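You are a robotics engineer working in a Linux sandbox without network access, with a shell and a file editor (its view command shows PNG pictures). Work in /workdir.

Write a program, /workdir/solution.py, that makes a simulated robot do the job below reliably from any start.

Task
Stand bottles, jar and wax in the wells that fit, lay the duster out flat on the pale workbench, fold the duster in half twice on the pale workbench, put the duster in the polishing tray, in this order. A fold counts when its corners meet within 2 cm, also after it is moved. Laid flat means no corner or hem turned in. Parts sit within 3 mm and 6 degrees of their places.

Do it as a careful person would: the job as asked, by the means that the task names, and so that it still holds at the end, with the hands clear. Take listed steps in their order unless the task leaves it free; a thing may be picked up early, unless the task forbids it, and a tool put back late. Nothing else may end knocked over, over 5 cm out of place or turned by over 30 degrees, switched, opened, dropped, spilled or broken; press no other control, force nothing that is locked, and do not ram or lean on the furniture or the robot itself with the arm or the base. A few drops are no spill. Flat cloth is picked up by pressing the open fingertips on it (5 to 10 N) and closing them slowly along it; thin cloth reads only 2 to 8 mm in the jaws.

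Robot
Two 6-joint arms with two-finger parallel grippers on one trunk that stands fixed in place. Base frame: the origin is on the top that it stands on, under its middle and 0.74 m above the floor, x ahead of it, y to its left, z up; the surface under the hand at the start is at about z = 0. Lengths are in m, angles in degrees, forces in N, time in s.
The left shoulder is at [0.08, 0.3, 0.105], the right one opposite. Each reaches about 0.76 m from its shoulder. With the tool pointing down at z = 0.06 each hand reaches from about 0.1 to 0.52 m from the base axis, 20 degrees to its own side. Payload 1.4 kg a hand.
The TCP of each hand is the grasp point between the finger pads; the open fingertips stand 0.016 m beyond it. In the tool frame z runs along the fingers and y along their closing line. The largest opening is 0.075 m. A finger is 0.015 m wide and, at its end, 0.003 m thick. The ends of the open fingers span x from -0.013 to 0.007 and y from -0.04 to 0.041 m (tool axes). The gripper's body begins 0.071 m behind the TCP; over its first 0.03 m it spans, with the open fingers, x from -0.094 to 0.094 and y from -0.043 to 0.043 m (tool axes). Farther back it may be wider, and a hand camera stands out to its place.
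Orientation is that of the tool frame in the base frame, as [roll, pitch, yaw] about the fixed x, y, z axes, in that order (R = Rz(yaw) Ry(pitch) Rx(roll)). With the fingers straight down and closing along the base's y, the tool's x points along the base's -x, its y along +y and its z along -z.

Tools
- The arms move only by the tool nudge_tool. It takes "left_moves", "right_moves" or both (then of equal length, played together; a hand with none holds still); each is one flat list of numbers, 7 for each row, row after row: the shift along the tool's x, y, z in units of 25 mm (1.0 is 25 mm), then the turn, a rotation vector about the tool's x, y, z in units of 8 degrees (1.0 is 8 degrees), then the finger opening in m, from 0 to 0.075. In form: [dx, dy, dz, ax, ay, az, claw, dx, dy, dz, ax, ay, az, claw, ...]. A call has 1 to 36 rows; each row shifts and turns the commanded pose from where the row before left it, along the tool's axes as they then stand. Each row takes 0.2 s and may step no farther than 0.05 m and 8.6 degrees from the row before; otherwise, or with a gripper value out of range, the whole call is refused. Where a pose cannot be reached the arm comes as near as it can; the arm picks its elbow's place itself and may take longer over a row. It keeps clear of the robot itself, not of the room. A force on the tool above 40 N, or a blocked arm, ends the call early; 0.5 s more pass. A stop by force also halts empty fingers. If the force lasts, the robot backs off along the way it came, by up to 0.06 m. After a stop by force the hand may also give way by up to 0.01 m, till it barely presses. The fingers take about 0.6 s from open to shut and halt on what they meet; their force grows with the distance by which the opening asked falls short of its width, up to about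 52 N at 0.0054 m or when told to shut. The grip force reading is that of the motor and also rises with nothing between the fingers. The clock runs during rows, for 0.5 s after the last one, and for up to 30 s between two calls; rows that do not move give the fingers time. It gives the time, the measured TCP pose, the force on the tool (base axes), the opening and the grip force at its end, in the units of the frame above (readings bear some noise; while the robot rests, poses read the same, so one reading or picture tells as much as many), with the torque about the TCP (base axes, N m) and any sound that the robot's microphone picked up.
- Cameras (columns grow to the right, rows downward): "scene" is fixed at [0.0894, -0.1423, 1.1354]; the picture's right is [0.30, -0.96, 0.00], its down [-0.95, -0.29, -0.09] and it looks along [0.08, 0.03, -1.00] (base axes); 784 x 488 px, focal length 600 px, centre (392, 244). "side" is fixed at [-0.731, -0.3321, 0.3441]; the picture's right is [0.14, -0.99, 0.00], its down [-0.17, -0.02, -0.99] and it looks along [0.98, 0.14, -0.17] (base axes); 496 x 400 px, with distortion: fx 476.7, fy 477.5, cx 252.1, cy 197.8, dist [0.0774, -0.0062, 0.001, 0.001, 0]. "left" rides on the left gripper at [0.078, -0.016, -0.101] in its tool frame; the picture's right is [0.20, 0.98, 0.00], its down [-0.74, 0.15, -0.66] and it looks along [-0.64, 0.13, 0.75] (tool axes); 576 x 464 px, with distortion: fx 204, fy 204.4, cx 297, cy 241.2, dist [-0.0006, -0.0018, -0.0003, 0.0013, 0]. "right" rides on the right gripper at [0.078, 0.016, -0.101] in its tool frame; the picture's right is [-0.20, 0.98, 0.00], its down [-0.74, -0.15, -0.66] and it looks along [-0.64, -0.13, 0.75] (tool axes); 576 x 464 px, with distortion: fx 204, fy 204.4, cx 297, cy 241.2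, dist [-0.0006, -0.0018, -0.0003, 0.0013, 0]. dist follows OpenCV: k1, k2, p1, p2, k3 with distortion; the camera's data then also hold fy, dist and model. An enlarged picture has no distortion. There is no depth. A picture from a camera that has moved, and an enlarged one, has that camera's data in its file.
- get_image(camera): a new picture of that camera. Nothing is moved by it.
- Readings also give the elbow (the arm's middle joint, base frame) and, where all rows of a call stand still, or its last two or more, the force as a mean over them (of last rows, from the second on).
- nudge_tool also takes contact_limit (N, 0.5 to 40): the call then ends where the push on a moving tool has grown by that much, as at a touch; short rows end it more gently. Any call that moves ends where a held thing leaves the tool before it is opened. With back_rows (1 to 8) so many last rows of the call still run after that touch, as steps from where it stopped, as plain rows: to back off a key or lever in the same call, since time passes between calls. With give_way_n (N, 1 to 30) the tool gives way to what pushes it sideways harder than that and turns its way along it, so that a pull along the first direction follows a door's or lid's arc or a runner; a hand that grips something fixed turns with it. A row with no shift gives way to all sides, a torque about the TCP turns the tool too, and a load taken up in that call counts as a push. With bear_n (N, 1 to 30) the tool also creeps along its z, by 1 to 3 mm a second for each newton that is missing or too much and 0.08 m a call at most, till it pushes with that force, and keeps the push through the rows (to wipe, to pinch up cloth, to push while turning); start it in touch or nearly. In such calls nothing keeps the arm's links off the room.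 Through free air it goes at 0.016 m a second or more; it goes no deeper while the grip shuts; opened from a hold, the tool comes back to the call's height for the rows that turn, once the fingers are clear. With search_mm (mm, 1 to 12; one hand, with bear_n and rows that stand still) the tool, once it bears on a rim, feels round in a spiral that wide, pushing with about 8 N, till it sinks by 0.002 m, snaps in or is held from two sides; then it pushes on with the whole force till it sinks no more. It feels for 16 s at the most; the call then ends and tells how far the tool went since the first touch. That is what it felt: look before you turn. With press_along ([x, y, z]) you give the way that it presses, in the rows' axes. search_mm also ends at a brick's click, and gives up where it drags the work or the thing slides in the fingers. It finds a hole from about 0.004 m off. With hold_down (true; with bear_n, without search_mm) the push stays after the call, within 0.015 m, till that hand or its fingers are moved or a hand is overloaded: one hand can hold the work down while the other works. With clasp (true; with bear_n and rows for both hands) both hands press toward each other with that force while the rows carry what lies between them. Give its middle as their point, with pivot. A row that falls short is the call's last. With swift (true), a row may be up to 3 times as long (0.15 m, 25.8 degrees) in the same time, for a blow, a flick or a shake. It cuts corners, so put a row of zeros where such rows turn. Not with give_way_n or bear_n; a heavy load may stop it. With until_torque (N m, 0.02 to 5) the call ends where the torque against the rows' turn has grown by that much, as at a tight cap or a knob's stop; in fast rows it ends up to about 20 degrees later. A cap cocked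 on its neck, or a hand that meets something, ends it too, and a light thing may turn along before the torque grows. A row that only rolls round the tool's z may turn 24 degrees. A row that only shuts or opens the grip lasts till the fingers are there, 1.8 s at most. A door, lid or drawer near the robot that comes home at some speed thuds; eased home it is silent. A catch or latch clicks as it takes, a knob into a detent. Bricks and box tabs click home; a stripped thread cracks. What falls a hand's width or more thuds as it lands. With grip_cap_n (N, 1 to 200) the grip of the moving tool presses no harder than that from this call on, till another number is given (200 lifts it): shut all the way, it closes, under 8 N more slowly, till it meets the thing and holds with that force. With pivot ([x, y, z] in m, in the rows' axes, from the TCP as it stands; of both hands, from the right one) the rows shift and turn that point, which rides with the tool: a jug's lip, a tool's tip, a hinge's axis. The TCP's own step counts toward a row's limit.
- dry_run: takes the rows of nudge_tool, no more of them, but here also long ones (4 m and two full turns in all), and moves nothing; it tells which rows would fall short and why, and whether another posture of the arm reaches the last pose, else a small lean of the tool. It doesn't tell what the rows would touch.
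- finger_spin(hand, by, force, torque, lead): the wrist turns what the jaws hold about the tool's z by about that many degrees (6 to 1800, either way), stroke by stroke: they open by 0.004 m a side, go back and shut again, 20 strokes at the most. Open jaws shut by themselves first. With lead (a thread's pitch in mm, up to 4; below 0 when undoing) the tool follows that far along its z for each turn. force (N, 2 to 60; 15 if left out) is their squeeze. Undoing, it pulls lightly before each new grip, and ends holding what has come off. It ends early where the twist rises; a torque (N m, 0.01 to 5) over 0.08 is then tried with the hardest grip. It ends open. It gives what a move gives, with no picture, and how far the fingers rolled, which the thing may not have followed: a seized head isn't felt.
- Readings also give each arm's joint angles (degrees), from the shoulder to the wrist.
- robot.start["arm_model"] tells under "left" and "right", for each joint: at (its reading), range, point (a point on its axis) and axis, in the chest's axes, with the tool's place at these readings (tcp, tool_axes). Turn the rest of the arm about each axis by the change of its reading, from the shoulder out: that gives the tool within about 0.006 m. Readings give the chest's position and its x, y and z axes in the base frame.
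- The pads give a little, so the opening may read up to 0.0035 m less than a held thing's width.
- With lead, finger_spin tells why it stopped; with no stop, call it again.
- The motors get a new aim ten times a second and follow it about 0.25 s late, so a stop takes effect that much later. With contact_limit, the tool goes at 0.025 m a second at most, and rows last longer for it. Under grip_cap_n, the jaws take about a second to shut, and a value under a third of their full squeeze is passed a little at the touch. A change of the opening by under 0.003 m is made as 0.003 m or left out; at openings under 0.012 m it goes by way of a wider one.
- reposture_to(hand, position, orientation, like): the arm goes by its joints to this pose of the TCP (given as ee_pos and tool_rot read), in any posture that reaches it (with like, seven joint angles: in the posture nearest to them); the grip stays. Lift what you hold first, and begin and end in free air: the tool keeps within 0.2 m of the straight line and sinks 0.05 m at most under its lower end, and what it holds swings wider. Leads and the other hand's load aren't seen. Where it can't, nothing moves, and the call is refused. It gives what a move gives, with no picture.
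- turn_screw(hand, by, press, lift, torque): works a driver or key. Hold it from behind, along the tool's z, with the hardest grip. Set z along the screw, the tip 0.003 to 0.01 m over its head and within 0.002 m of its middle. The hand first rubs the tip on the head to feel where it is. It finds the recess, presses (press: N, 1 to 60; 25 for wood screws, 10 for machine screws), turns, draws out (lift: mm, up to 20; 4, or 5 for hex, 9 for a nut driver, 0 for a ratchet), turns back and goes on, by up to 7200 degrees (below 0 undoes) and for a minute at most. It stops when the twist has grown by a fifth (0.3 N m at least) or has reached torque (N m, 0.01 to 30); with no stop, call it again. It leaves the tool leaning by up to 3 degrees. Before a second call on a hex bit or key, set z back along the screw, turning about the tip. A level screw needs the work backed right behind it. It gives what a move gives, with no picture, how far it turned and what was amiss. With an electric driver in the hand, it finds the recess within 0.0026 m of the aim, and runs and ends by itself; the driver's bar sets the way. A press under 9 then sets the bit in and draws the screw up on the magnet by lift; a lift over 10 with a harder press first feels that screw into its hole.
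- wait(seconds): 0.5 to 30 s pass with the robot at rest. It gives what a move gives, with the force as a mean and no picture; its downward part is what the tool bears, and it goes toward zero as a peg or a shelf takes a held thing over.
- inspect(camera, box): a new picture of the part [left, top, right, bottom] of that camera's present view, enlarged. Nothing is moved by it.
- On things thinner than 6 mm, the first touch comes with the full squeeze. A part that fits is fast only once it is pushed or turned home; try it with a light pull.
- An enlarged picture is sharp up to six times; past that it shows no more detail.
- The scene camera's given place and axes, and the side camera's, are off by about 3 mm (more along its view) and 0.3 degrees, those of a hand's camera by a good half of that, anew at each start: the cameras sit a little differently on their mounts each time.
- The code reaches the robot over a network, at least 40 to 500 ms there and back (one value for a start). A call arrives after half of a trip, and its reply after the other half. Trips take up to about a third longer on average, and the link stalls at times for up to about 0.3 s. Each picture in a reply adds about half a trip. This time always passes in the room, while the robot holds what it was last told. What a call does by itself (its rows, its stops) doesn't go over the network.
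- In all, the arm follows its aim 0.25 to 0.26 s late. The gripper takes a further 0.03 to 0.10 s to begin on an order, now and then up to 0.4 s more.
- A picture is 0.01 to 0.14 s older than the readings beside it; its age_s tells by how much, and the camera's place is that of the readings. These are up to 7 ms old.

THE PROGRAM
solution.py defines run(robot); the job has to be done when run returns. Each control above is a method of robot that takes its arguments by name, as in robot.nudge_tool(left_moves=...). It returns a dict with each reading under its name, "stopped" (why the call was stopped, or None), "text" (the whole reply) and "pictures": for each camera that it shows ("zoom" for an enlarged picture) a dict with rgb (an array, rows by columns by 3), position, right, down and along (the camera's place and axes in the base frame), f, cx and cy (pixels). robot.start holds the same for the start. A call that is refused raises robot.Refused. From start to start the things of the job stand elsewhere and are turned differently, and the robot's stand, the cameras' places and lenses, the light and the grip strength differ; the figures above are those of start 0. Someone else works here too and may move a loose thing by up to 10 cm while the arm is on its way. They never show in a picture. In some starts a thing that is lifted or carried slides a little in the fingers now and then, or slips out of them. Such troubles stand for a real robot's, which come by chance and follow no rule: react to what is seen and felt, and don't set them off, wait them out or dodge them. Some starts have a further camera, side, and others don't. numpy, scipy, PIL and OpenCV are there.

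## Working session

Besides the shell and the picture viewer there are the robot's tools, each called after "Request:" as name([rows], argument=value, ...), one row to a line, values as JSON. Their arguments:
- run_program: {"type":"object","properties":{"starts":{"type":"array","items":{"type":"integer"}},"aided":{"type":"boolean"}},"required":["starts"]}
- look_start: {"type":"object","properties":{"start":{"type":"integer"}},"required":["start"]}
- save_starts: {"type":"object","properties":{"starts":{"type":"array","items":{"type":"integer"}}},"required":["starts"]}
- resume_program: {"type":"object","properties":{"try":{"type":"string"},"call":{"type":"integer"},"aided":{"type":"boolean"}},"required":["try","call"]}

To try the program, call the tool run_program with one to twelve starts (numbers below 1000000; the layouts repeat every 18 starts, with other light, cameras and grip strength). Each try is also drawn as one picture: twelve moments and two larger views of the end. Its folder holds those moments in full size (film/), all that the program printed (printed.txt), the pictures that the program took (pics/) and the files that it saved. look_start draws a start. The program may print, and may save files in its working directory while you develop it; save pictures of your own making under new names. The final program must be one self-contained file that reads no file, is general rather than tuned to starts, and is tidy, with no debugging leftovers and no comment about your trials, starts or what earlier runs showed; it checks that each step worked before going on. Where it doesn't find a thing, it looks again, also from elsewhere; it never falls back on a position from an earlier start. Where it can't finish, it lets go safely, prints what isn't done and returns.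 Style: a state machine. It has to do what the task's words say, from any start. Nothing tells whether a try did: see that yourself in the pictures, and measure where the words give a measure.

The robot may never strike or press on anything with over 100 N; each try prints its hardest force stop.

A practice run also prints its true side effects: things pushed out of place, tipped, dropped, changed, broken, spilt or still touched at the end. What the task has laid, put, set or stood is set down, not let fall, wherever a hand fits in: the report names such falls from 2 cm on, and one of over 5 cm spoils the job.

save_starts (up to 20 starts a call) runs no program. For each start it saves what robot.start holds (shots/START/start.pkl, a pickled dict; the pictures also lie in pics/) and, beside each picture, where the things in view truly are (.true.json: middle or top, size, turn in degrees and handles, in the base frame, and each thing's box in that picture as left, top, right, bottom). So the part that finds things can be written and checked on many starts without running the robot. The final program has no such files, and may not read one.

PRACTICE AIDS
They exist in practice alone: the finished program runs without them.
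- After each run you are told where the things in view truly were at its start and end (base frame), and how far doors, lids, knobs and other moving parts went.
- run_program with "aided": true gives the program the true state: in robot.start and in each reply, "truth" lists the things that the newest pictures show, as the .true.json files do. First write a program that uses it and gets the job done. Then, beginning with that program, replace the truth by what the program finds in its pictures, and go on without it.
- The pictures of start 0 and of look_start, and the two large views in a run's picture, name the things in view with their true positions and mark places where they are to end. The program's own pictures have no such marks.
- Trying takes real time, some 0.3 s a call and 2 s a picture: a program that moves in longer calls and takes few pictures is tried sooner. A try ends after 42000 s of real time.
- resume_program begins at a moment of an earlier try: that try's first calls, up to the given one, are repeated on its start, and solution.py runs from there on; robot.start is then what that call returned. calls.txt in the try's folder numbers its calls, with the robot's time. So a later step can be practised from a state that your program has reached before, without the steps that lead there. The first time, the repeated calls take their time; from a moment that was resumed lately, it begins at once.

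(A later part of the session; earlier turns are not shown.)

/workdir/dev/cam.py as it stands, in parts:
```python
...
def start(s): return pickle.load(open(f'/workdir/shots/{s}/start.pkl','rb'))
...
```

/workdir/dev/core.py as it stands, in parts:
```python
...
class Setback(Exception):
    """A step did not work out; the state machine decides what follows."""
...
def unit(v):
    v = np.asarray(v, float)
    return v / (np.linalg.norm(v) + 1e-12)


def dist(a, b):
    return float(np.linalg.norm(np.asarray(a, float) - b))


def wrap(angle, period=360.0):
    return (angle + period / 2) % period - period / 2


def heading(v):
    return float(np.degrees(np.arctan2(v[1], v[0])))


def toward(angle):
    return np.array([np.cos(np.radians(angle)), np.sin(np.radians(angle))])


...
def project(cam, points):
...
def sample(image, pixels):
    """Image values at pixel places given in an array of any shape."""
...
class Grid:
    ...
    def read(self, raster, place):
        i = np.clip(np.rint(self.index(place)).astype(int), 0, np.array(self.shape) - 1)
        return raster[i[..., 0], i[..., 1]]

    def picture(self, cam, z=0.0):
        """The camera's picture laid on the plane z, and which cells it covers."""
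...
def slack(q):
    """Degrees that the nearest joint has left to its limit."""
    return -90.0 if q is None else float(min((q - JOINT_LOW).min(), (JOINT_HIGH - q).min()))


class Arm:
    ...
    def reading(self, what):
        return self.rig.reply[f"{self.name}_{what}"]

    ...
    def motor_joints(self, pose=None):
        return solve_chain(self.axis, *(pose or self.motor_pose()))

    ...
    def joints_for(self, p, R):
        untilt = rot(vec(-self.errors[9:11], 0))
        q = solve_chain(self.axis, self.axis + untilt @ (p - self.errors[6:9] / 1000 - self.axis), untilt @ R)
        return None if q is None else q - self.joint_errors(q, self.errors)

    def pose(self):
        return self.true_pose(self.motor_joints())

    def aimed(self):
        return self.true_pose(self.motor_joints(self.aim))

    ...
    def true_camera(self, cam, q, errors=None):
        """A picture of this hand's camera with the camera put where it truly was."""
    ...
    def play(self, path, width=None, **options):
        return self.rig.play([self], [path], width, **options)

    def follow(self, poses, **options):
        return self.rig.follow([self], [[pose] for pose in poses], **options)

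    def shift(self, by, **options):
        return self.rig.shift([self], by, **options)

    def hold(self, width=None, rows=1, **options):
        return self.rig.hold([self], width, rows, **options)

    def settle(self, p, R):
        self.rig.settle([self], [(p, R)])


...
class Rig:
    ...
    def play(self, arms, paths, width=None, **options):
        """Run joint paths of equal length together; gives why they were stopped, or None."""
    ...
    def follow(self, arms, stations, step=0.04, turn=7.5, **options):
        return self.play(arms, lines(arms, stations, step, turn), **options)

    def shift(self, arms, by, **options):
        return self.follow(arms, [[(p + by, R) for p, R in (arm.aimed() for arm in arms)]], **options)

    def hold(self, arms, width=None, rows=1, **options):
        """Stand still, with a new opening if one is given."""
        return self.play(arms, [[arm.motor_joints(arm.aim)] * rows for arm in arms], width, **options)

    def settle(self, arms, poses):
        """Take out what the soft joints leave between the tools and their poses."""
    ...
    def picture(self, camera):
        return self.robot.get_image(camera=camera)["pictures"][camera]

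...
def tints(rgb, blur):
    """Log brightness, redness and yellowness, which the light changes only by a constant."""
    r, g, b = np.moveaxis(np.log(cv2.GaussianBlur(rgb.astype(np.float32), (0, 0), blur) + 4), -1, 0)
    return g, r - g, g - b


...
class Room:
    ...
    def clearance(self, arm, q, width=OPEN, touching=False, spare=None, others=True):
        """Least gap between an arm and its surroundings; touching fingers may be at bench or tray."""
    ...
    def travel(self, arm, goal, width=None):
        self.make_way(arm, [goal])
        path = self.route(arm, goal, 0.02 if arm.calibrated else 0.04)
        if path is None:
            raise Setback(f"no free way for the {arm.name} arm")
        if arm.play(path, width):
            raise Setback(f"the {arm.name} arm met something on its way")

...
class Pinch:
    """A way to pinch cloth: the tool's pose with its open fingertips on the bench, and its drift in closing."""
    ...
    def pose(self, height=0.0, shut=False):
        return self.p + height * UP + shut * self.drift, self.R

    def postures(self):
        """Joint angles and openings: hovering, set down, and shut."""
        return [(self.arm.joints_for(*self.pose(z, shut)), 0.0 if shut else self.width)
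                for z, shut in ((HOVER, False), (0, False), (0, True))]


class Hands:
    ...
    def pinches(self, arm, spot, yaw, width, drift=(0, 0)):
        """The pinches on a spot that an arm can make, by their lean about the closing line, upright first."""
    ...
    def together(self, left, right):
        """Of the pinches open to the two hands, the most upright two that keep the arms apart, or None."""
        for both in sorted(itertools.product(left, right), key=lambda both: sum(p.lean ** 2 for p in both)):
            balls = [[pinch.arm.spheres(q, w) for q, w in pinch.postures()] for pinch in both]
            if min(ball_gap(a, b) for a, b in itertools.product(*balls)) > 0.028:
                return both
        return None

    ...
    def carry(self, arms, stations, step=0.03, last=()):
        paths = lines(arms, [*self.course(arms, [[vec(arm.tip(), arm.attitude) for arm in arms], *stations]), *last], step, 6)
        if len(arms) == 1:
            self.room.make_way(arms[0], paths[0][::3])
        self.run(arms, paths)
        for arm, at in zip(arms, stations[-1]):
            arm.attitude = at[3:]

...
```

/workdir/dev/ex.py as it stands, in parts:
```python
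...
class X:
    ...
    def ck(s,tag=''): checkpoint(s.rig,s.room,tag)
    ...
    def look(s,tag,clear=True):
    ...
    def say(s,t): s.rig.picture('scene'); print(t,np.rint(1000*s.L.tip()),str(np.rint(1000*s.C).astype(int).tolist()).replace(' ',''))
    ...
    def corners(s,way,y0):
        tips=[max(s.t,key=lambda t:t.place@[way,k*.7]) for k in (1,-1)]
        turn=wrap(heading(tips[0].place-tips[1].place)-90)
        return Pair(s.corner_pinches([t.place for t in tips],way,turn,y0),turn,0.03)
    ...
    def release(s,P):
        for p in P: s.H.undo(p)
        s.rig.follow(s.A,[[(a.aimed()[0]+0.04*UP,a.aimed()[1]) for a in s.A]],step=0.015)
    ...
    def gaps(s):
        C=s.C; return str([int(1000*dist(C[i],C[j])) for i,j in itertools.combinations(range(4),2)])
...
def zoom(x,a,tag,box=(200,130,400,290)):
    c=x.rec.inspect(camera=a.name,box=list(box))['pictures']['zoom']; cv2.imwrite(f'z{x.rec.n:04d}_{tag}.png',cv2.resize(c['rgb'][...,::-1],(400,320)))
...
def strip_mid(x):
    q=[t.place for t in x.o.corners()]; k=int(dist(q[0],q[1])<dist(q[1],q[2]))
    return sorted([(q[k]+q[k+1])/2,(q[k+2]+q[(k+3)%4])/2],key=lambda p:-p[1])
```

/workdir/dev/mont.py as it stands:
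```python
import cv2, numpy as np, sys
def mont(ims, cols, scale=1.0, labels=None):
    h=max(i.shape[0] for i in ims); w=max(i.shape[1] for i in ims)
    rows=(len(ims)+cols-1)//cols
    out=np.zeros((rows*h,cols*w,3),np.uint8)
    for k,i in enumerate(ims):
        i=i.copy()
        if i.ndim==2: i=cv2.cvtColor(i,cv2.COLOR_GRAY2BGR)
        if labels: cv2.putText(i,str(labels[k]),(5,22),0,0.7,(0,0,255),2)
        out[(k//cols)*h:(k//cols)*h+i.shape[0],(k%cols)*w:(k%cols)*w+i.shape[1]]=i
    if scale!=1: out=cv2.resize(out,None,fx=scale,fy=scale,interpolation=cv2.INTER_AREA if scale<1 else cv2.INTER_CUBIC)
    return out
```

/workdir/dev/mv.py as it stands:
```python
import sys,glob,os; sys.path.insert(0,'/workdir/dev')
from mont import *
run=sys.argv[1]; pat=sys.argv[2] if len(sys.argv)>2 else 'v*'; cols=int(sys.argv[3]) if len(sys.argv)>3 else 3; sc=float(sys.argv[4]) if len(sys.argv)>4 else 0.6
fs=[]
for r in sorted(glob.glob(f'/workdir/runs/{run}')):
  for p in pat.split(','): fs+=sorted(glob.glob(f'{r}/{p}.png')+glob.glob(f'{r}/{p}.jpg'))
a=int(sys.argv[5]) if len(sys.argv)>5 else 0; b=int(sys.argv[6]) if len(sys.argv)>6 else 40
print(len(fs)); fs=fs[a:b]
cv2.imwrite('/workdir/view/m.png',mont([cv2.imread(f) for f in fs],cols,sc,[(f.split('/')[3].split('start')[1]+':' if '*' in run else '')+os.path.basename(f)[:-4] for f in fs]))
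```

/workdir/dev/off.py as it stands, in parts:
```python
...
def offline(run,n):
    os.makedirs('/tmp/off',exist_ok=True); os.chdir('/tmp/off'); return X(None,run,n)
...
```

Request:
resume_program(try="066_start9", call=970, aided=true)

```text
start 9: the program ran to its end; ended at 1858 s after 122 calls; force stops 0; side effects: none; picture: runs/077_start9/film.png
truly, at the start (base frame, m): polishing tray middle [0.243, -0.012, 0.014], turned 29.0 degrees; shellac bottle middle [0.284, 0.028, 0.054], turned 29.0 degrees; oil bottle middle [0.244, -0.119, 0.046], turned 29.0 degrees; pumice jar middle [0.323, -0.065, 0.034], turned 29.0 degrees; wax stick middle [0.201, -0.029, 0.044], turned 29.0 degrees; duster middle [0.294, 0.571, 0.017], its own corners [[0.241, 0.458, 0.001], [0.215, 0.587, 0.001], [0.411, 0.645, 0.001], [0.406, 0.59, 0.001]], 27% lying open; pale workbench top [0.16, 0.345, 0.0], turned -90.0 degrees; polishing tray top [0.26, -0.043, 0.006], turned 29.0 degrees
truly, at the end (base frame, m): polishing tray middle [0.274, -0.292, 0.014], turned 89.0 degrees; shellac bottle middle [0.259, -0.237, 0.054], turned 89.0 degrees; oil bottle middle [0.368, -0.343, 0.046], turned 89.0 degrees; pumice jar middle [0.359, -0.248, 0.034], turned 89.0 degrees; wax stick middle [0.268, -0.337, 0.044], turned 89.0 degrees; duster middle [0.323, 0.039, 0.002], its own corners [[0.512, -0.015, 0.001], [0.242, 0.218, 0.001], [0.245, 0.217, 0.003], [0.505, -0.021, 0.002]], 50% lying open; pale workbench top [0.16, 0.345, 0.0], turned -90.0 degrees; polishing tray top [0.31, -0.292, 0.006], turned 89.0 degrees; yellow plug middle [0.385, 0.753, 0.007], turned 90.0 degrees; yellow plug middle [0.385, 0.807, 0.007], turned 90.0 degrees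; wiring chart middle [0.001, 0.915, 0.133], turned 90.0 degrees; red plug middle [0.385, 0.861, 0.007], turned 90.0 degrees; red plug middle [0.385, 0.915, 0.007], turned 90.0 degrees; yellow lead middle [0.476, 0.78, 0.003]; white plug middle [0.385, 0.969, 0.007], turned 90.0 degrees; red lead middle [0.476, 0.888, 0.003]
971 0 [[499,-13,1],[243,238,1],[244,239,7],[495,-7,1]] 0.52 0.50 
[np.float64(-1.2), np.float64(0.6)]
988 1 [[499,-13,1],[243,238,1],[244,239,7],[495,-7,1]] 0.52 0.50 
Av22 yaw -44 lean 0
   0.031 -0.08 [[0, 0, -1], [0, -1, 0]]
   0.0154 0.13 [[-1, -1, 0], [-2, -2, 0]]
   0.0074 0.16 [[-9, -5, 3], [-10, -6, 2]]
   0.0022 -0.04 [[-14, -12, 34], [-15, -13, 30]]
   0.0352 -0.02 [[-1, 1, 0], [-6, 0, 5]]
Bu34 yaw 45 lean 15
   0.0429 0.12 [[1, 0, 0], [2, -1, 0]]
   0.0154 -0.15 [[3, -3, 0], [6, -6, 0]]
   0.0006 -0.02 [[0, 0, 0], [1, 2, 0]]
   !1030 stopped in row 1 (right hand): the held thing left the tool; the commanded pose is now the measured one
   0.0006 -0.01 [[4, -1, 0], [6, 1, 0]]
   0.0346 0.01 [[13, -6, 0], [15, -4, 0]]
1040 2 [[507,-4,1],[247,236,1],[246,236,9],[505,3,1]] 0.52 0.49 
M2u26 yaw 45 lean 0
   0.0346 0.13 [[0, 0, 0], [0, 0, 0]]
   !1049 stopped in row 6 (right hand): the held thing left the tool; the commanded pose is now the measured one
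   0.0134 -0.18 [[4, -4, 0], [3, -11, 1]]
   0.0019 -0.06 [[5, -12, 0], [4, -21, 1]]
   0.0019 0.01 [[5, -15, 0], [0, -29, 1]]
   0.0349 0.06 [[5, -15, 0], [1, -28, 1]]
M1v28 yaw 135 lean 0
   0.0378 -0.29 [[0, 0, 0], [0, 0, 0]]
   0.016 -0.09 [[0, 0, 0], [1, -1, 0]]
   0.0 -0.12 [[4, 1, 0], [6, 1, -1]]
   !1083 stopped in row 1 (right hand): the held thing left the tool; the commanded pose is now the measured one
   0.0 0.03 [[4, 2, 0], [6, 2, -1]]
   0.0349 0.06 [[-8, -3, 0], [-6, -3, -1]]
1092 3 [[512,-15,1],[242,218,1],[245,217,3],[505,-21,2]] 0.5 0.48
```

```bash
cd /workdir; python3 dev/mv.py 077_start9 'z*' 5 0.8; cp view/m.png view/m1.png; python3 dev/mv.py 077_start9 'o*' 4 0.9
```

```text
20
4
```

View /workdir/view/m1.png

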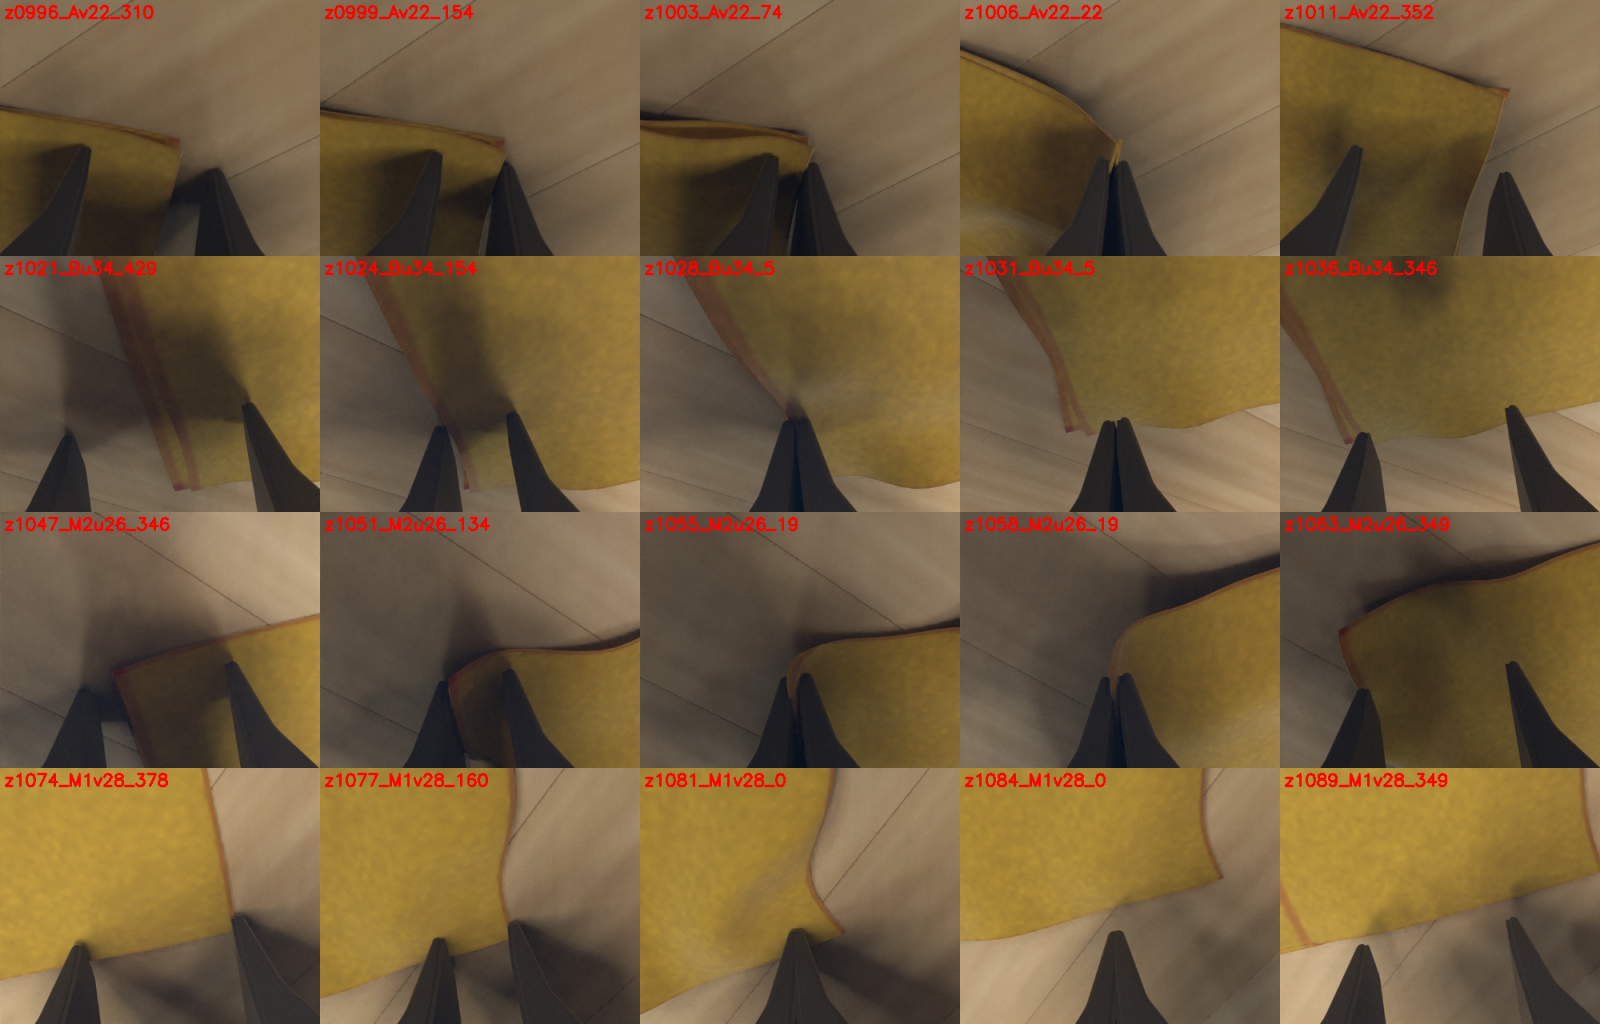

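View /workdir/view/m.png

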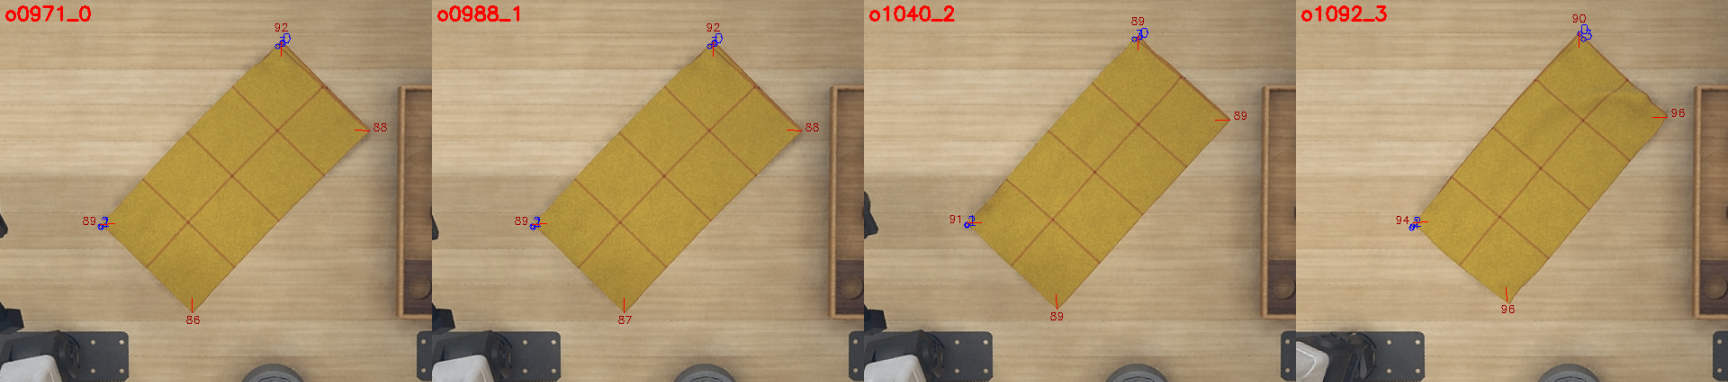

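```bash
cd /workdir
cat > /tmp/s1.py <<'EOF'
import sys; sys.path.insert(0,'/workdir/dev')
from off import *
x=offline('066_start9',970); H=x.H
def ends(mid,inward,half=0.074,depth=0.024):
    w=depth+0.009; across=toward(heading(inward)+90); across*=np.sign(across[1])
    opts=[[p for s in(90,-90) for p in H.pinches(a,mid+a.side*half*across+(depth-w/2)*inward,wrap(heading(inward)+s),w,inward*w/2)] for a in x.A]
    return H.together(*opts)
for phi in (0,-15,-30,-45):
    d=toward(phi); print('phi',phi)
    for cy in (0.0,0.04,0.08,0.12):
        row=[]
        for cx in (0.26,0.28,0.30,0.32):
            c=vec(cx,cy); r=[ends(c+k*0.178*d,-k*d) for k in(-1,1)]
            row.append('|'.join('   ------   ' if P is None else ' '.join('%4d/%3d'%(p.yaw,p.lean) for p in P) for P in r))
        print(cy,'  ##  '.join(row))
EOF
time python3 /tmp/s1.py
```

```text
phi 0
0.0  -90/ 35   90/ 20| -90/ 20   90/ 25  ##   -90/ 35   90/ 20| -90/ 20   90/ 25  ##   -90/ 35   90/ 20|  90/-25   90/ 15  ##   -90/ 30   90/ 25| -90/ 15  -90/-25
0.04    ------   | -90/ 20   90/ 25  ##     ------   | -90/ 20   90/ 25  ##   -90/ 25   90/ 30| -90/ 20   90/ 25  ##   -90/ 25   90/ 30| -90/ 20   90/ 25
0.08    ------   | -90/ 20   90/ 25  ##     ------   | -90/ 20   90/ 25  ##     ------   | -90/ 20   90/ 25  ##   -90/ 25   90/ 25| -90/ 20   90/ 25
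0.12    ------   | -90/ 20   90/ 25  ##     ------   | -90/ 20   90/ 25  ##     ------   | -90/ 15   90/ 30  ##   -90/ 25   90/ 25| -90/ 10   90/ 35
phi -15
0.0    ------   |-105/ 30   75/ 15  ##  -105/ 30   75/ 20|-105/ 30   75/ 15  ##    75/-25   75/ 25|-105/ 30   75/ 15  ##    75/-25   75/ 25|  75/-25   75/ 20
0.04    ------   |-105/ 20   75/ 25  ##     ------   |-105/ 20   75/ 25  ##  -105/ 25   75/ 20|-105/ 20   75/ 25  ##  -105/ 20   75/ 25|  75/-20   75/ 25
0.08    ------   |-105/ 20   75/ 25  ##     ------   |-105/ 20   75/ 25  ##  -105/ 25   75/ 20|-105/ 20   75/ 25  ##  -105/ 20   75/ 25|  75/-20   75/ 25
0.12    ------   |-105/ 20   75/ 25  ##     ------   |-105/ 20   75/ 25  ##  -105/ 20   75/ 25|-105/ 20   75/ 25  ##  -105/ 20   75/ 25|  75/-20   75/ 25
phi -30
0.0    ------   |   ------     ##     ------   |   ------     ##  -120/ 35   60/ 15|   ------     ##    60/-20   60/ 25|   ------   
0.04    ------   |   ------     ##     ------   |   ------     ##     ------   |   ------     ##    60/-20   60/ 25|   ------   
0.08    ------   |-120/ 20   60/ 25  ##     ------   |   ------     ##     ------   |   ------     ##     ------   |   ------   
0.12    ------   |-120/ 20   60/ 25  ##     ------   |-120/ 15   60/ 30  ##     ------   |   ------     ##     ------   |   ------   
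phi -45
0.0    ------   |   ------     ##     ------   |   ------     ##     ------   |   ------     ##     ------   |   ------   
0.04    ------   |   ------     ##     ------   |   ------     ##     ------   |   ------     ##     ------   |   ------   
0.08    ------   |   ------     ##     ------   |   ------     ##     ------   |   ------     ##    45/-20   45/ 25|   ------   
0.12    ------   |-135/ 10   45/ 35  ##     ------   |   ------     ##     ------   |   ------     ##     ------   |   ------   
real	0m13.270s
user	0m13.166s
sys	0m0.092s
```

```bash
cd /workdir; cat > dev/f2.py <<'EOF'
"""fold-2 building blocks under trial"""
from ex import *
LAYER=0.0009
def push_cloth(H,start,goal,reach=0.12,force=5):
    """start, goal: (x,y,heading) of the cloth"""
    rig,arms=H.rig,H.rig.arms
    count=int(max(dist(start[:2],goal[:2])/0.008,abs(goal[2]-start[2])/3,3))
    course=[start+(goal-start)*k/count for k in range(count+1)]
    ends=sorted((1,-1),key=lambda k:-k*toward(start[2])[1])
    def plan(a,k,turn):
        P=[Pinch(a,c[:2]+k*(reach+0.003*min(i/3,1))*toward(c[2]),c[2]+turn,0,0.06) for i,c in enumerate(course)]
        ok=all(slack(q)>3 and H.room.clearance(a,q,w,touching=True,others=False)>0.004 for p in P[::3]+P[-1:] for q,w in p.postures()[:2])
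        return P if ok else None
    opts=[[P for turn in(0,180,90,-90) if (P:=plan(a,k,turn))] for a,k in zip(arms,ends)]
    for both in itertools.product(*opts):
        if min(H.gap([P[i].postures()[1][0] for P in both],0.06) for i in(0,count//2,-1))>0.028: break
    else: raise Setback('no way to push')
    first=[P[0] for P in both]; print('push',[int(p.yaw) for p in first])
    for p in first: H.room.travel(p.arm,p.postures()[0][0],0.06)
    rig.follow(arms,[[p.pose(0.025) for p in first]],step=0.02); rig.settle(arms,[p.pose(0.025) for p in first]); rig.follow(arms,[[p.pose(0.008) for p in first]],step=0.008)
    rig.play(arms,[[a.joints_for(*p.pose(0.008)) for p in [P[0]]*9+P+[P[-1]]*2] for a,P in zip(arms,both)],bear_n=force)
    rig.shift(arms,0.04*UP,step=0.02)
def corner_in_view(cam,corner,inward,along):
    """the corner of the cloth near the expected one"""
    steps=np.arange(-0.035,0.05,0.0005); warm=sum(tints(cam['rgb'],0.8)[1:])
    for _ in range(3):
        places=corner+steps[:,None,None]*inward+steps[:,None]*along
        v=sample(warm,project(cam,np.dstack([places,np.full(places.shape[:2],0.002)])))
        wood=np.median(np.concatenate([v[:20].ravel(),v[:,:20].ravel()])); cloth=np.median(v[-50:,-50:])
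        m=v>(wood+cloth)/2; band=(steps>0.008)&(steps<0.028)
        s,t=(steps[-1]-np.median(k.sum(0))*0.0005 for k in(m[:,band],m.T[:,band]))
        corner=corner+s*inward+t*along
    return corner,cloth-wood
class Edge(Pinch):
    def __init__(s,arm,corner,inward,along,inset,yaw,lean,depth):
        w=depth+0.007; s.corner,s.inward,s.along,s.inset,s.depth=corner,inward,along,inset,depth
        super().__init__(arm,corner+(inset+0.007)*along+(depth-w/2)*inward,yaw,lean,w,inward*w/2)
        s.p=s.p+0.008*np.sin(np.radians(abs(lean)))*UP
    def at(s,width,roll,z):
        R=rot(np.cross(vec(s.inward,0),UP)*roll)@s.R
        return vec(s.spot+s.inward*(s.width-width)/2,z)-R@FINGERTIP,R
    def moved(s,corner): return Edge(s.arm,corner,s.inward,s.along,s.inset,s.yaw,s.lean,s.depth)
    def heights(s):
        p,R=s.arm.pose(); tip=p+R@FINGERTIP; d=R[:,1]*np.sign(R[:2,1]@s.inward)*s.arm.reading('width')/2
        return (tip-d)[2],(tip+d)[2]
def edge_grips(H,corners,inward,insets,depth):
    along=unit(corners[1]-corners[0]); opts=[]
    for a,c,k,inset in zip(H.rig.arms,corners,(1,-1),insets):
        G=[Edge(a,c,inward,k*along,inset,wrap(heading(inward)+s),lean,depth) for s in(90,-90) for lean in range(-40,41,5)]
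        opts.append([g for g in G if g.R[:2,2]@(k*along)>-0.01 and all(slack(q)>3 and H.room.clearance(a,q,w,touching=True,others=False)>0.004 for q,w in g.postures())])
    return H.together(*opts)
def press(H,G,widths,rolls,force):
    arms=[g.arm for g in G]; widths=np.array(widths); rolls=np.array(rolls)
    down=unit(sum(g.R.T@-UP for g in G)).tolist()
    for _ in range(4):
        z=[(lambda p,R:(p+R@FINGERTIP)[2])(*a.aimed()) for a in arms]
        paths=[[g.arm.joints_for(*g.at(w,r,z[i])) for w,r in zip(widths,rolls[:,i])] for i,g in enumerate(G)]
        if not H.rig.play(arms,paths,widths,bear_n=force,press_along=down): break
        k=abs(widths-np.mean([a.reading('width') for a in arms])).argmin(); widths,rolls=widths[k:],rolls[k:]
EOF
cat dev/mv.py; grep -n "press_along" -r runs/07[0-6]*/solution.py | head
```

```text
import sys,glob,os; sys.path.insert(0,'/workdir/dev')
from mont import *
run=sys.argv[1]; pat=sys.argv[2] if len(sys.argv)>2 else 'v*'; cols=int(sys.argv[3]) if len(sys.argv)>3 else 3; sc=float(sys.argv[4]) if len(sys.argv)>4 else 0.6
fs=[]
for r in sorted(glob.glob(f'/workdir/runs/{run}')):
  for p in pat.split(','): fs+=sorted(glob.glob(f'{r}/{p}.png')+glob.glob(f'{r}/{p}.jpg'))
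a=int(sys.argv[5]) if len(sys.argv)>5 else 0; b=int(sys.argv[6]) if len(sys.argv)>6 else 40
print(len(fs)); fs=fs[a:b]
cv2.imwrite('/workdir/view/m.png',mont([cv2.imread(f) for f in fs],cols,sc,[(f.split('/')[3].split('start')[1]+':' if '*' in run else '')+os.path.basename(f)[:-4] for f in fs]))
```

```bash
cd /workdir; python3 - <<'EOF'
s=open('dev/f2.py').read()
s=s.replace("""    return H.together(*opts)
def press""","""    for flip in(1,-1):
        both=H.together(*[[g for g in G if flip*a.side*np.sign(g.yaw)<0 and abs(g.lean)<=35] for a,G in zip(H.rig.arms,opts)])
        if both: return both
    raise Setback('no edge grips')
def press""")
s+='''
def take_edges(x,corners,inward,insets,depth,layers,rock,bias=-0.0003,tag='',force=9):
    H=x.H; rig=H.rig; arms=rig.arms; G=edge_grips(H,corners,inward,insets,depth); w=G[0].width
    for g in G:
        if dist(g.arm.tip(),vec(g.spot,0.04))>0.04: H.room.travel(g.arm,g.postures()[0][0],w)
    rig.follow(arms,[[g.at(w,0,0.035) for g in G]],step=0.02,width=w); rig.hold(arms)
    seen=[corner_in_view(g.arm.true_camera(rig.picture(g.arm.name),g.arm.motor_joints()),g.corner,g.inward,g.along) for g in G]
    print(tag,[(int(g.yaw),g.lean,np.rint(1000*(c-g.corner)).tolist(),round(float(k),2)) for g,(c,k) in zip(G,seen)])
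    G=[g.moved(c) for g,(c,_) in zip(G,seen)]; t=LAYER*layers; nominal=np.degrees(t/w)
    poses=[g.at(w,nominal+5*rock,0.02) for g in G]; rig.follow(arms,[poses],step=0.02); rig.settle(arms,poses)
    rig.follow(arms,[[g.at(w,nominal+5*rock,0.009+t/2) for g in G]],step=0.008)
    rig.picture('scene'); C0=x.C
    def note(k):
        for a in arms: zoom(x,a,tag+k+a.name[0]+'_%d'%(1e4*a.reading('width')),(225,145,375,265))
        print('  ',k,[a.reading('width') for a in arms],[np.round(1e3*np.array(g.heights()),1).tolist() for g in G],[int(1e3*(g.arm.tip()[:2]-g.spot)@g.inward) for g in G],end=' ')
        rig.picture('scene'); print(str(np.rint((x.C-C0)*1000).astype(int).tolist()).replace(' ',''))
    error=np.zeros(2)
    if rock:
        press(H,G,[w]*10,[[nominal+5]*2]*10,force); outer=np.array([g.heights()[0] for g in G])
        press(H,G,[w]*8,[[nominal-5]*2]*8,force); inner=np.array([g.heights()[1] for g in G])
        error=np.degrees((inner-outer-t)/w); print('   rock',outer*1e3,inner*1e3,error)
    widths=np.array([w]*(6 if rock else 10)+list(np.arange(w-0.004,0.0135,-0.004)))
    rolls=np.degrees((t+bias)/np.maximum(widths,0.018))[:,None]+error
    press(H,G,widths,rolls,force); note('a')
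    press(H,G,[widths[-1],0,0,0],[rolls[-1]]*4,force); rig.hold(arms,rows=2,grip_cap_n=40)
    rig.follow(arms,[[g.at(0,0,0.035) for g in G]],step=0.01,grip_cap_n=200); note('b')
    for g in G: g.arm.holding=g.arm.reading('width')>0.001; g.arm.attitude=(g.yaw,g.lean)
    return G
def set_down(H,G,tips,way,z,sweep=0.012):
    """way: the direction in which the held edge is to fall"""
    rig=H.rig; arms=rig.arms; at=lambda d,h:[(vec(t+d*way,h)-g.R@FINGERTIP,g.R) for g,t in zip(G,tips)]
    rig.follow(arms,[at(0,z+0.01)],step=0.015); rig.settle(arms,at(0,z+0.01)); rig.follow(arms,[at(0,z)],step=0.008)
    rig.follow(arms,[at(0.006,z),at(0.015,z),at(0.015,z)],width=0.032)
    rig.follow(arms,[at(0.015+sweep,z+0.003),at(0.02+sweep,0.04)],step=0.01)
    for a in arms: a.holding=False
'''
open('dev/f2.py','w').write(s)
EOF
cat > solution.py <<'EOF'
import sys; sys.path.insert(0,'/workdir/dev')
from f2 import *
def ends(x,sign):
    q=sorted((c.place for c in x.o.corners()),key=lambda p:-sign*p[0]); return sorted(q[:2],key=lambda p:-p[1]),sorted(q[2:],key=lambda p:-p[1])
def inward_of(c,way): d=toward(heading(c[0]-c[1])-90); return d*way
def run(robot):
    x=X(robot,'066_start9',970); H=x.H; rig=x.rig; x.show=0; x.look('0')
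    m=strip_mid(x); push_cloth(H,vec((m[0]+m[1])/2,heading(m[1]-m[0])),vec(0.305,0.04,-3)); x.look('1'); print(x.gaps()); x.ck()
    far,near=ends(x,1)
    if os.getcwd()=='/tmp/off':
        far,near=[vec(.488,.12),vec(.478,-.058)],[vec(.132,.138),vec(.122,-.04)]
        import f2; f2.corner_in_view=lambda cam,c,i,a:(c,1)
    ins=inward_of(far,-1); insets=(0.016,0.007)
    for k,(depth,rock) in enumerate(((0.03,1),(0.024,0),(0.024,1))):
        G=take_edges(x,far,ins,insets,depth,2,rock,tag='t%d'%k); far=[g.corner for g in G]
        if k<2: set_down(H,G,[g.end for g in G],-ins,0.009,0)
    x.ck()
    if not all(a.holding for a in x.A): return
    out=inward_of(near,1); al=unit(near[1]-near[0])
    goal=lambda near:[c+k*al*(i+0.007)+out*(depth-0.002) for c,k,i in zip(near,(1,-1),insets)]
    T=goal(near); st=[]
    for th in (25,50,70,90,110,130,150):
        r=1-0.1*abs(np.sin(np.radians(2*th))); f=(1-r*np.cos(np.radians(th)))/2
        st.append([vec(g.end+(t-g.end)*f,0.005+0.15*r*np.sin(np.radians(th)),g.yaw,g.lean) for g,t in zip(G,T)])
    st.append([vec(t+0.033*out,0.04,g.yaw,g.lean) for g,t in zip(G,T)])
    H.carry(x.A,st,0.02); rig.hold(x.A); x.say('over')
    seen=[f2c(x,a,c,out,k*al) for a,c,k in zip(x.A,near,(1,-1))]; print('near',np.rint(1e3*(np.array(seen)-near)).tolist())
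    set_down(H,G,goal(seen),-out,0.013); x.look('2'); print(x.gaps()); x.ck()
    near,_=ends(x,-1)
    if os.getcwd()=='/tmp/off': near=seen
    out=inward_of(near,1)
    G=take_edges(x,near,out,(0.018,0.012),0.028,4,1,tag='p'); x.ck()
    if not all(a.holding for a in x.A): return
    st=[[vec(g.end+[dx,dy],z,g.yaw,g.lean) for g in G] for dx,dy,z in((0.04,0,0.1),(0.12,0,0.17),(0.12,-0.08,0.2))]
    H.carry(x.A,st,0.02); x.say('hang')
    st=[[vec(g.end+[dx,-0.08],z,g.yaw,g.lean) for g in G] for dx,z in((0.08,0.17),(0.12,0.14),(0.18,0.1),(0.23,0.05),(0.25,0.03))]
    H.carry(x.A,st,0.02); set_down(H,G,[g.end+[0.255,-0.08] for g in G],out,0.015); x.look('3'); print(x.gaps())
def f2c(x,a,c,i,al):
    import f2
    return f2.corner_in_view(a.true_camera(x.rig.picture(a.name),a.motor_joints()),c,i,al)[0]
EOF
python3 dev/off.py 2>&1 | tail -40
```

```text
971 0 [[499,-13,1],[243,238,1],[244,239,7],[495,-7,1]] 0.52 0.50 
Traceback (most recent call last):
  File "/workdir/dev/off.py", line 31, in <module>
    g={}; exec(open('/workdir/solution.py').read(),g); g['run'](None)
                                                       ~~~~~~~~^^^^^^
  File "<string>", line 8, in run
  File "/workdir/dev/f2.py", line 17, in push_cloth
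    else: raise Setback('no way to push')
          ^^^^^^^^^^^^^^^^^^^^^^^^^^^^^^^
core.Setback: no way to push
```

```bash
cd /workdir; cat > /tmp/s2.py <<'EOF'
import sys; sys.path.insert(0,'/workdir/dev')
from off import *
x=offline('066_start9',970); H=x.H; x.look('0'); m=strip_mid(x); start=vec((m[0]+m[1])/2,heading(m[1]-m[0])); print(start)
goal=vec(.305,.04,-3)
for reach in(0.12,0.14):
 for a,k in zip(x.A,(-1,1)):
  for turn in(0,180,90,-90):
    r=[]
    for f in(0,.5,1):
        c=start+(goal-start)*f; p=Pinch(a,c[:2]+k*reach*toward(c[2]),c[2]+turn,0,0.06)
        r.append([(int(slack(q)),None if q is None else int(1e3*H.room.clearance(a,q,w,touching=True,others=False))) for q,w in p.postures()[:2]])
    print(reach,a.name,turn,r)
EOF
python3 /tmp/s2.py
```

```text
971 0 [[499,-13,1],[243,238,1],[244,239,7],[495,-7,1]] 0.52 0.50 
[   0.313    0.051 -134.604]
0.12 left 0 [[(9, 84), (9, 34)], [(21, 84), (32, 34)], [(20, 37), (32, 34)]]
0.12 left 180 [[(15, 84), (25, 34)], [(-26, 84), (-26, 34)], [(0, 47), (0, 34)]]
0.12 left 90 [[(12, 84), (22, 34)], [(21, 84), (33, 34)], [(-32, 84), (-32, 34)]]
0.12 left -90 [[(-44, 84), (-45, 34)], [(-3, 84), (-2, 34)], [(20, 80), (31, 34)]]
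0.12 right 0 [[(-53, 84), (-53, 34)], [(12, 74), (12, 27)], [(-90, None), (-90, None)]]
0.12 right 180 [[(16, 85), (27, 34)], [(13, 85), (23, 34)], [(-19, 81), (-19, 35)]]
0.12 right 90 [[(19, 85), (19, 34)], [(10, 85), (20, 34)], [(-90, None), (-90, None)]]
0.12 right -90 [[(18, 85), (29, 34)], [(-48, 74), (-48, 34)], [(-17, 81), (-17, 35)]]
0.14 left 0 [[(6, 84), (6, 34)], [(21, 84), (33, 34)], [(21, 19), (32, 19)]]
0.14 left 180 [[(14, 84), (24, 34)], [(-22, 84), (-22, 34)], [(4, 27), (5, 27)]]
0.14 left 90 [[(11, 84), (22, 34)], [(21, 84), (33, 34)], [(-36, 76), (-36, 34)]]
0.14 left -90 [[(-41, 84), (-41, 34)], [(-5, 84), (-5, 34)], [(20, 61), (31, 34)]]
0.14 right 0 [[(-52, 80), (-52, 34)], [(15, 61), (15, 22)], [(-90, None), (-90, None)]]
0.14 right 180 [[(17, 85), (28, 34)], [(14, 85), (24, 34)], [(-21, 76), (-21, 35)]]
0.14 right 90 [[(18, 74), (18, 34)], [(11, 74), (21, 34)], [(-90, None), (-90, None)]]
0.14 right -90 [[(19, 73), (30, 34)], [(-51, 61), (-51, 26)], [(-16, 76), (-16, 35)]]
```

```bash
cd /workdir; sed -i 's/heading(m\[1\]-m\[0\])),vec/heading(m[1]-m[0])+90),vec/' solution.py; python3 dev/off.py 2>&1 | tail -40
```

```text
971 0 [[499,-13,1],[243,238,1],[244,239,7],[495,-7,1]] 0.52 0.50 
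Traceback (most recent call last):
  File "/workdir/dev/off.py", line 31, in <module>
    g={}; exec(open('/workdir/solution.py').read(),g); g['run'](None)
                                                       ~~~~~~~~^^^^^^
  File "<string>", line 8, in run
  File "/workdir/dev/f2.py", line 17, in push_cloth
    else: raise Setback('no way to push')
          ^^^^^^^^^^^^^^^^^^^^^^^^^^^^^^^
core.Setback: no way to push
```

```bash
cd /workdir; sed -i 's/heading(m\[1\]-m\[0\]))/heading(m[1]-m[0])+90)/; s/for reach in(0.12,0.14)/for reach in(0.10,0.12)/' /tmp/s2.py; cat >> /tmp/s2.py <<'EOF'
for reach in(0.10,0.12):
  for tl,tr in itertools.product((0,90,-90),(0,90)):
    r=[]
    for f in(0,.5,.75,1):
        c=start+(goal-start)*f; q=[Pinch(a,c[:2]+k*reach*toward(c[2]),c[2]+t,0,0.06).postures()[1][0] for a,k,t in zip(x.A,(-1,1),(tl,tr))]
        r.append(None if any(k is None for k in q) else int(1e3*H.gap(q,0.06)))
    print(reach,tl,tr,r)
EOF
python3 /tmp/s2.py
```

```text
971 0 [[499,-13,1],[243,238,1],[244,239,7],[495,-7,1]] 0.52 0.50 
[  0.313   0.051 -44.604]
0.1 left 0 [[(21, 84), (32, 34)], [(20, 84), (32, 34)], [(20, 56), (31, 34)]]
0.1 left 180 [[(-67, 84), (-67, 34)], [(-32, 84), (-32, 34)], [(-3, 67), (-2, 34)]]
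0.1 left 90 [[(21, 84), (32, 34)], [(1, 84), (1, 34)], [(-28, 84), (-28, 34)]]
0.1 left -90 [[(21, 84), (31, 34)], [(21, 84), (32, 34)], [(19, 84), (30, 34)]]
0.1 right 0 [[(7, 85), (17, 35)], [(-2, 78), (9, 35)], [(-90, None), (-4, 35)]]
0.1 right 180 [[(8, 85), (18, 35)], [(2, 85), (2, 35)], [(-17, 85), (-17, 35)]]
0.1 right 90 [[(0, 80), (10, 35)], [(-90, None), (3, 35)], [(-90, None), (-7, 35)]]
0.1 right -90 [[(-60, 85), (-60, 34)], [(-39, 85), (-39, 34)], [(-19, 85), (-19, 35)]]
0.12 left 0 [[(21, 82), (33, 34)], [(21, 84), (32, 34)], [(20, 37), (32, 34)]]
0.12 left 180 [[(-67, 84), (-67, 34)], [(-29, 82), (-29, 34)], [(0, 47), (0, 34)]]
0.12 left 90 [[(20, 84), (33, 34)], [(0, 84), (0, 34)], [(-32, 84), (-32, 34)]]
0.12 left -90 [[(20, 84), (32, 34)], [(21, 77), (33, 34)], [(20, 80), (31, 34)]]
0.12 right 0 [[(6, 85), (17, 35)], [(-6, 72), (6, 35)], [(-90, None), (-90, None)]]
0.12 right 180 [[(8, 85), (18, 35)], [(0, 85), (0, 35)], [(-19, 81), (-19, 35)]]
0.12 right 90 [[(-1, 80), (10, 35)], [(-90, None), (0, 35)], [(-90, None), (-90, None)]]
0.12 right -90 [[(-58, 85), (-58, 34)], [(-36, 85), (-36, 35)], [(-17, 81), (-17, 35)]]
0.1 0 0 [5, 5, 5, 5]
0.1 0 90 [11, 30, 15, -2]
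0.1 90 0 [21, 22, 32, 45]
0.1 90 90 [39, 51, 49, 26]
0.1 -90 0 [49, 54, 27, -20]
0.1 -90 90 [75, 30, -9, -52]
0.12 0 0 [20, 40, 42, None]
0.12 0 90 [47, 45, None, None]
0.12 90 0 [48, 53, 65, None]
0.12 90 90 [79, 89, None, None]
0.12 -90 0 [72, 78, 31, None]
0.12 -90 90 [109, 37, None, None]
```

```bash
cd /workdir; python3 - <<'EOF'
s=open('dev/f2.py').read()
s=s.replace("def push_cloth(H,start,goal,reach=0.12,force=5):","def push_cloth(H,start,goal,reach=0.105,slant=-27,force=5):")
s=s.replace("*toward(c[2]),c[2]+turn,0,0.06)","*toward(c[2]+slant),c[2]+turn,0,0.06)").replace("-k*toward(start[2])[1]","-k*toward(start[2]+slant)[1]").replace("for turn in(0,180,90,-90)","for turn in(0,90,-90,45,-45,180)")
open('dev/f2.py','w').write(s)
EOF
python3 dev/off.py 2>&1 | tail -40
```

```text
971 0 [[499,-13,1],[243,238,1],[244,239,7],[495,-7,1]] 0.52 0.50 
Traceback (most recent call last):
  File "/workdir/dev/off.py", line 31, in <module>
    g={}; exec(open('/workdir/solution.py').read(),g); g['run'](None)
                                                       ~~~~~~~~^^^^^^
  File "<string>", line 8, in run
  File "/workdir/dev/f2.py", line 17, in push_cloth
    else: raise Setback('no way to push')
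          ^^^^^^^^^^^^^^^^^^^^^^^^^^^^^^^
core.Setback: no way to push
```

```bash
cd /workdir; cat > /tmp/s2.py <<'EOF'
import sys; sys.path.insert(0,'/workdir/dev')
from off import *
x=offline('066_start9',970); H=x.H; start=vec(0.313,0.051,-44.6)
goal=vec(.305,.04,-3)
for reach,slant in((0.105,-27),(0.115,-30)):
  for tl,tr in itertools.product((0,45,-45,-90),(0,45,90,135)):
    r=[]
    for f in(0,.5,1):
        c=start+(goal-start)*f; P=[Pinch(a,c[:2]+k*reach*toward(c[2]+slant),c[2]+t,0,0.05) for a,k,t in zip(x.A,(-1,1),(tl,tr))]
        q=[p.postures()[1][0] for p in P]
        r.append(None if any(k is None for k in q) else (int(1e3*H.gap(q,0.05)),[int(slack(p.postures()[0][0])) for p in P]))
    print(reach,tl,tr,r)
EOF
python3 /tmp/s2.py
```

```text
0.105 0 0 [(25, [20, 13]), (20, [21, 7]), (10, [21, -1])]
0.105 0 45 [(24, [20, 10]), (26, [21, 4]), (40, [21, -5])]
0.105 0 90 [(-8, [20, 9]), (-4, [21, 4]), (11, [21, -1])]
0.105 0 135 [(-42, [20, 11]), (-25, [21, 8]), (-16, [21, 5])]
0.105 45 0 [(63, [20, 13]), (45, [21, 7]), (28, [21, -1])]
0.105 45 45 [(43, [20, 10]), (50, [21, 4]), (56, [21, -5])]
0.105 45 90 [(7, [20, 9]), (19, [21, 4]), (24, [21, -1])]
0.105 45 135 [(-17, [20, 11]), (-1, [21, 8]), (2, [21, 5])]
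0.105 -45 0 [(17, [21, 13]), (6, [21, 7]), (12, [20, -1])]
0.105 -45 45 [(31, [21, 10]), (35, [21, 4]), (39, [20, -5])]
0.105 -45 90 [(0, [21, 9]), (7, [21, 4]), (34, [20, -1])]
0.105 -45 135 [(-22, [21, 11]), (-22, [21, 8]), (3, [20, 5])]
0.105 -90 0 [(17, [20, 13]), (17, [21, 7]), (35, [21, -1])]
0.105 -90 45 [(56, [20, 10]), (47, [21, 4]), (53, [21, -5])]
0.105 -90 90 [(26, [20, 9]), (41, [21, 4]), (53, [21, -1])]
0.105 -90 135 [(0, [20, 11]), (10, [21, 8]), (41, [21, 5])]
0.115 0 0 [(47, [20, 14]), (35, [21, 8]), (22, [21, -1])]
0.115 0 45 [(40, [20, 11]), (45, [21, 5]), (55, [21, -4])]
0.115 0 90 [(5, [20, 10]), (13, [21, 5]), (24, [21, 0])]
0.115 0 135 [(-24, [20, 12]), (-3, [21, 9]), (0, [21, 6])]
0.115 45 0 [(85, [21, 14]), (64, [21, 8]), (46, [21, -1])]
0.115 45 45 [(64, [21, 11]), (72, [21, 5]), (73, [21, -4])]
0.115 45 90 [(28, [21, 10]), (41, [21, 5]), (42, [21, 0])]
0.115 45 135 [(6, [21, 12]), (15, [21, 9]), (22, [21, 6])]
0.115 -45 0 [(32, [21, 14]), (16, [21, 8]), (19, [21, -1])]
0.115 -45 45 [(49, [21, 11]), (48, [21, 5]), (57, [21, -4])]
0.115 -45 90 [(18, [21, 10]), (18, [21, 5]), (41, [21, 0])]
0.115 -45 135 [(-16, [21, 12]), (-7, [21, 9]), (11, [21, 6])]
0.115 -90 0 [(33, [18, 14]), (26, [21, 8]), (42, [21, -1])]
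0.115 -90 45 [(72, [18, 11]), (67, [21, 5]), (70, [21, -4])]
0.115 -90 90 [(41, [18, 10]), (49, [21, 5]), (65, [21, 0])]
0.115 -90 135 [(14, [18, 12]), (20, [21, 9]), (48, [21, 6])]
```

```bash
cd /workdir; python3 - <<'EOF'
s=open('dev/f2.py').read()
s=s.replace("""        P=[Pinch(a,c[:2]+k*(reach+0.003*min(i/3,1))*toward(c[2]+slant),c[2]+turn,0,0.06) for i,c in enumerate(course)]
        ok=all(slack(q)>3 and H.room.clearance(a,q,w,touching=True,others=False)>0.004 for p in P[::3]+P[-1:] for q,w in p.postures()[:2])
        return P if ok else None""","""        for lean in (0,8,-8,16,-16):
            P=[Pinch(a,c[:2]+k*(reach+0.003*min(i/3,1))*toward(c[2]+slant),c[2]+turn,lean,0.06) for i,c in enumerate(course)]
            if all(slack(q)>3 and H.room.clearance(a,q,w,touching=True,others=False)>0.004 for p in P[::3]+P[-1:] for q,w in p.postures()[:2]): return P""")
s=s.replace("print('push',[int(p.yaw) for p in first])","print('push',[(int(p.yaw),p.lean) for p in first])")
open('dev/f2.py','w').write(s)
EOF
python3 dev/off.py 2>&1 | tail -40
```

```text
971 0 [[499,-13,1],[243,238,1],[244,239,7],[495,-7,1]] 0.52 0.50 
push [(-134, 0), (45, 8)]
981 1 [[499,-13,1],[243,238,1],[244,239,7],[495,-7,1]] 0.52 0.50 
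[358, 358, 7, 6, 351, 351]
CK 981  t=1735
t0 [(-93, 25, [0.0, 0.0], 1.0), (86, 25, [0.0, 0.0], 1.0)]
Traceback (most recent call last):
  File "/workdir/dev/off.py", line 31, in <module>
    g={}; exec(open('/workdir/solution.py').read(),g); g['run'](None)
                                                       ~~~~~~~~^^^^^^
  File "<string>", line 15, in run
  File "/workdir/dev/f2.py", line 82, in take_edges
    press(H,G,[w]*8,[[nominal-5]*2]*8,force); inner=np.array([g.heights()[1] for g in G])
    ~~~~~^^^^^^^^^^^^^^^^^^^^^^^^^^^^^^^^^^^
  File "/workdir/dev/f2.py", line 61, in press
    if not H.rig.play(arms,paths,widths,bear_n=force,press_along=down): break
           ~~~~~~~~~~^^^^^^^^^^^^^^^^^^^^^^^^^^^^^^^^^^^^^^^^^^^^^^^^^
  File "/workdir/dev/core.py", line 367, in play
    self.reply = self.robot.nudge_tool(**moves, **options)
                 ~~~~~~~~~~~~~~~~~~~~~^^^^^^^^^^^^^^^^^^^^
  File "/workdir/dev/h.py", line 15, in call
    rep=getattr(s.r,name)(**k); s.n+=1; s.note(rep); s.last=rep
  File "/workdir/dev/off.py", line 15, in nudge_tool
    assert np.linalg.norm(r[:3])*.025<=.05*lim and np.linalg.norm(r[3:6])*8<=8.6*lim and 0<=r[6]<=.075,r
           ^^^^^^^^^^^^^^^^^^^^^^^^^^^^^^^^^^^^^^^^^^^^^^^^^^^^^^^^^^^^^^^^^^^^^^^^^^^^^^^^^^^^^^^^^^^
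AssertionError: [-0.03  -0.079 -0.034 -1.138  0.028  0.518  0.037]
```

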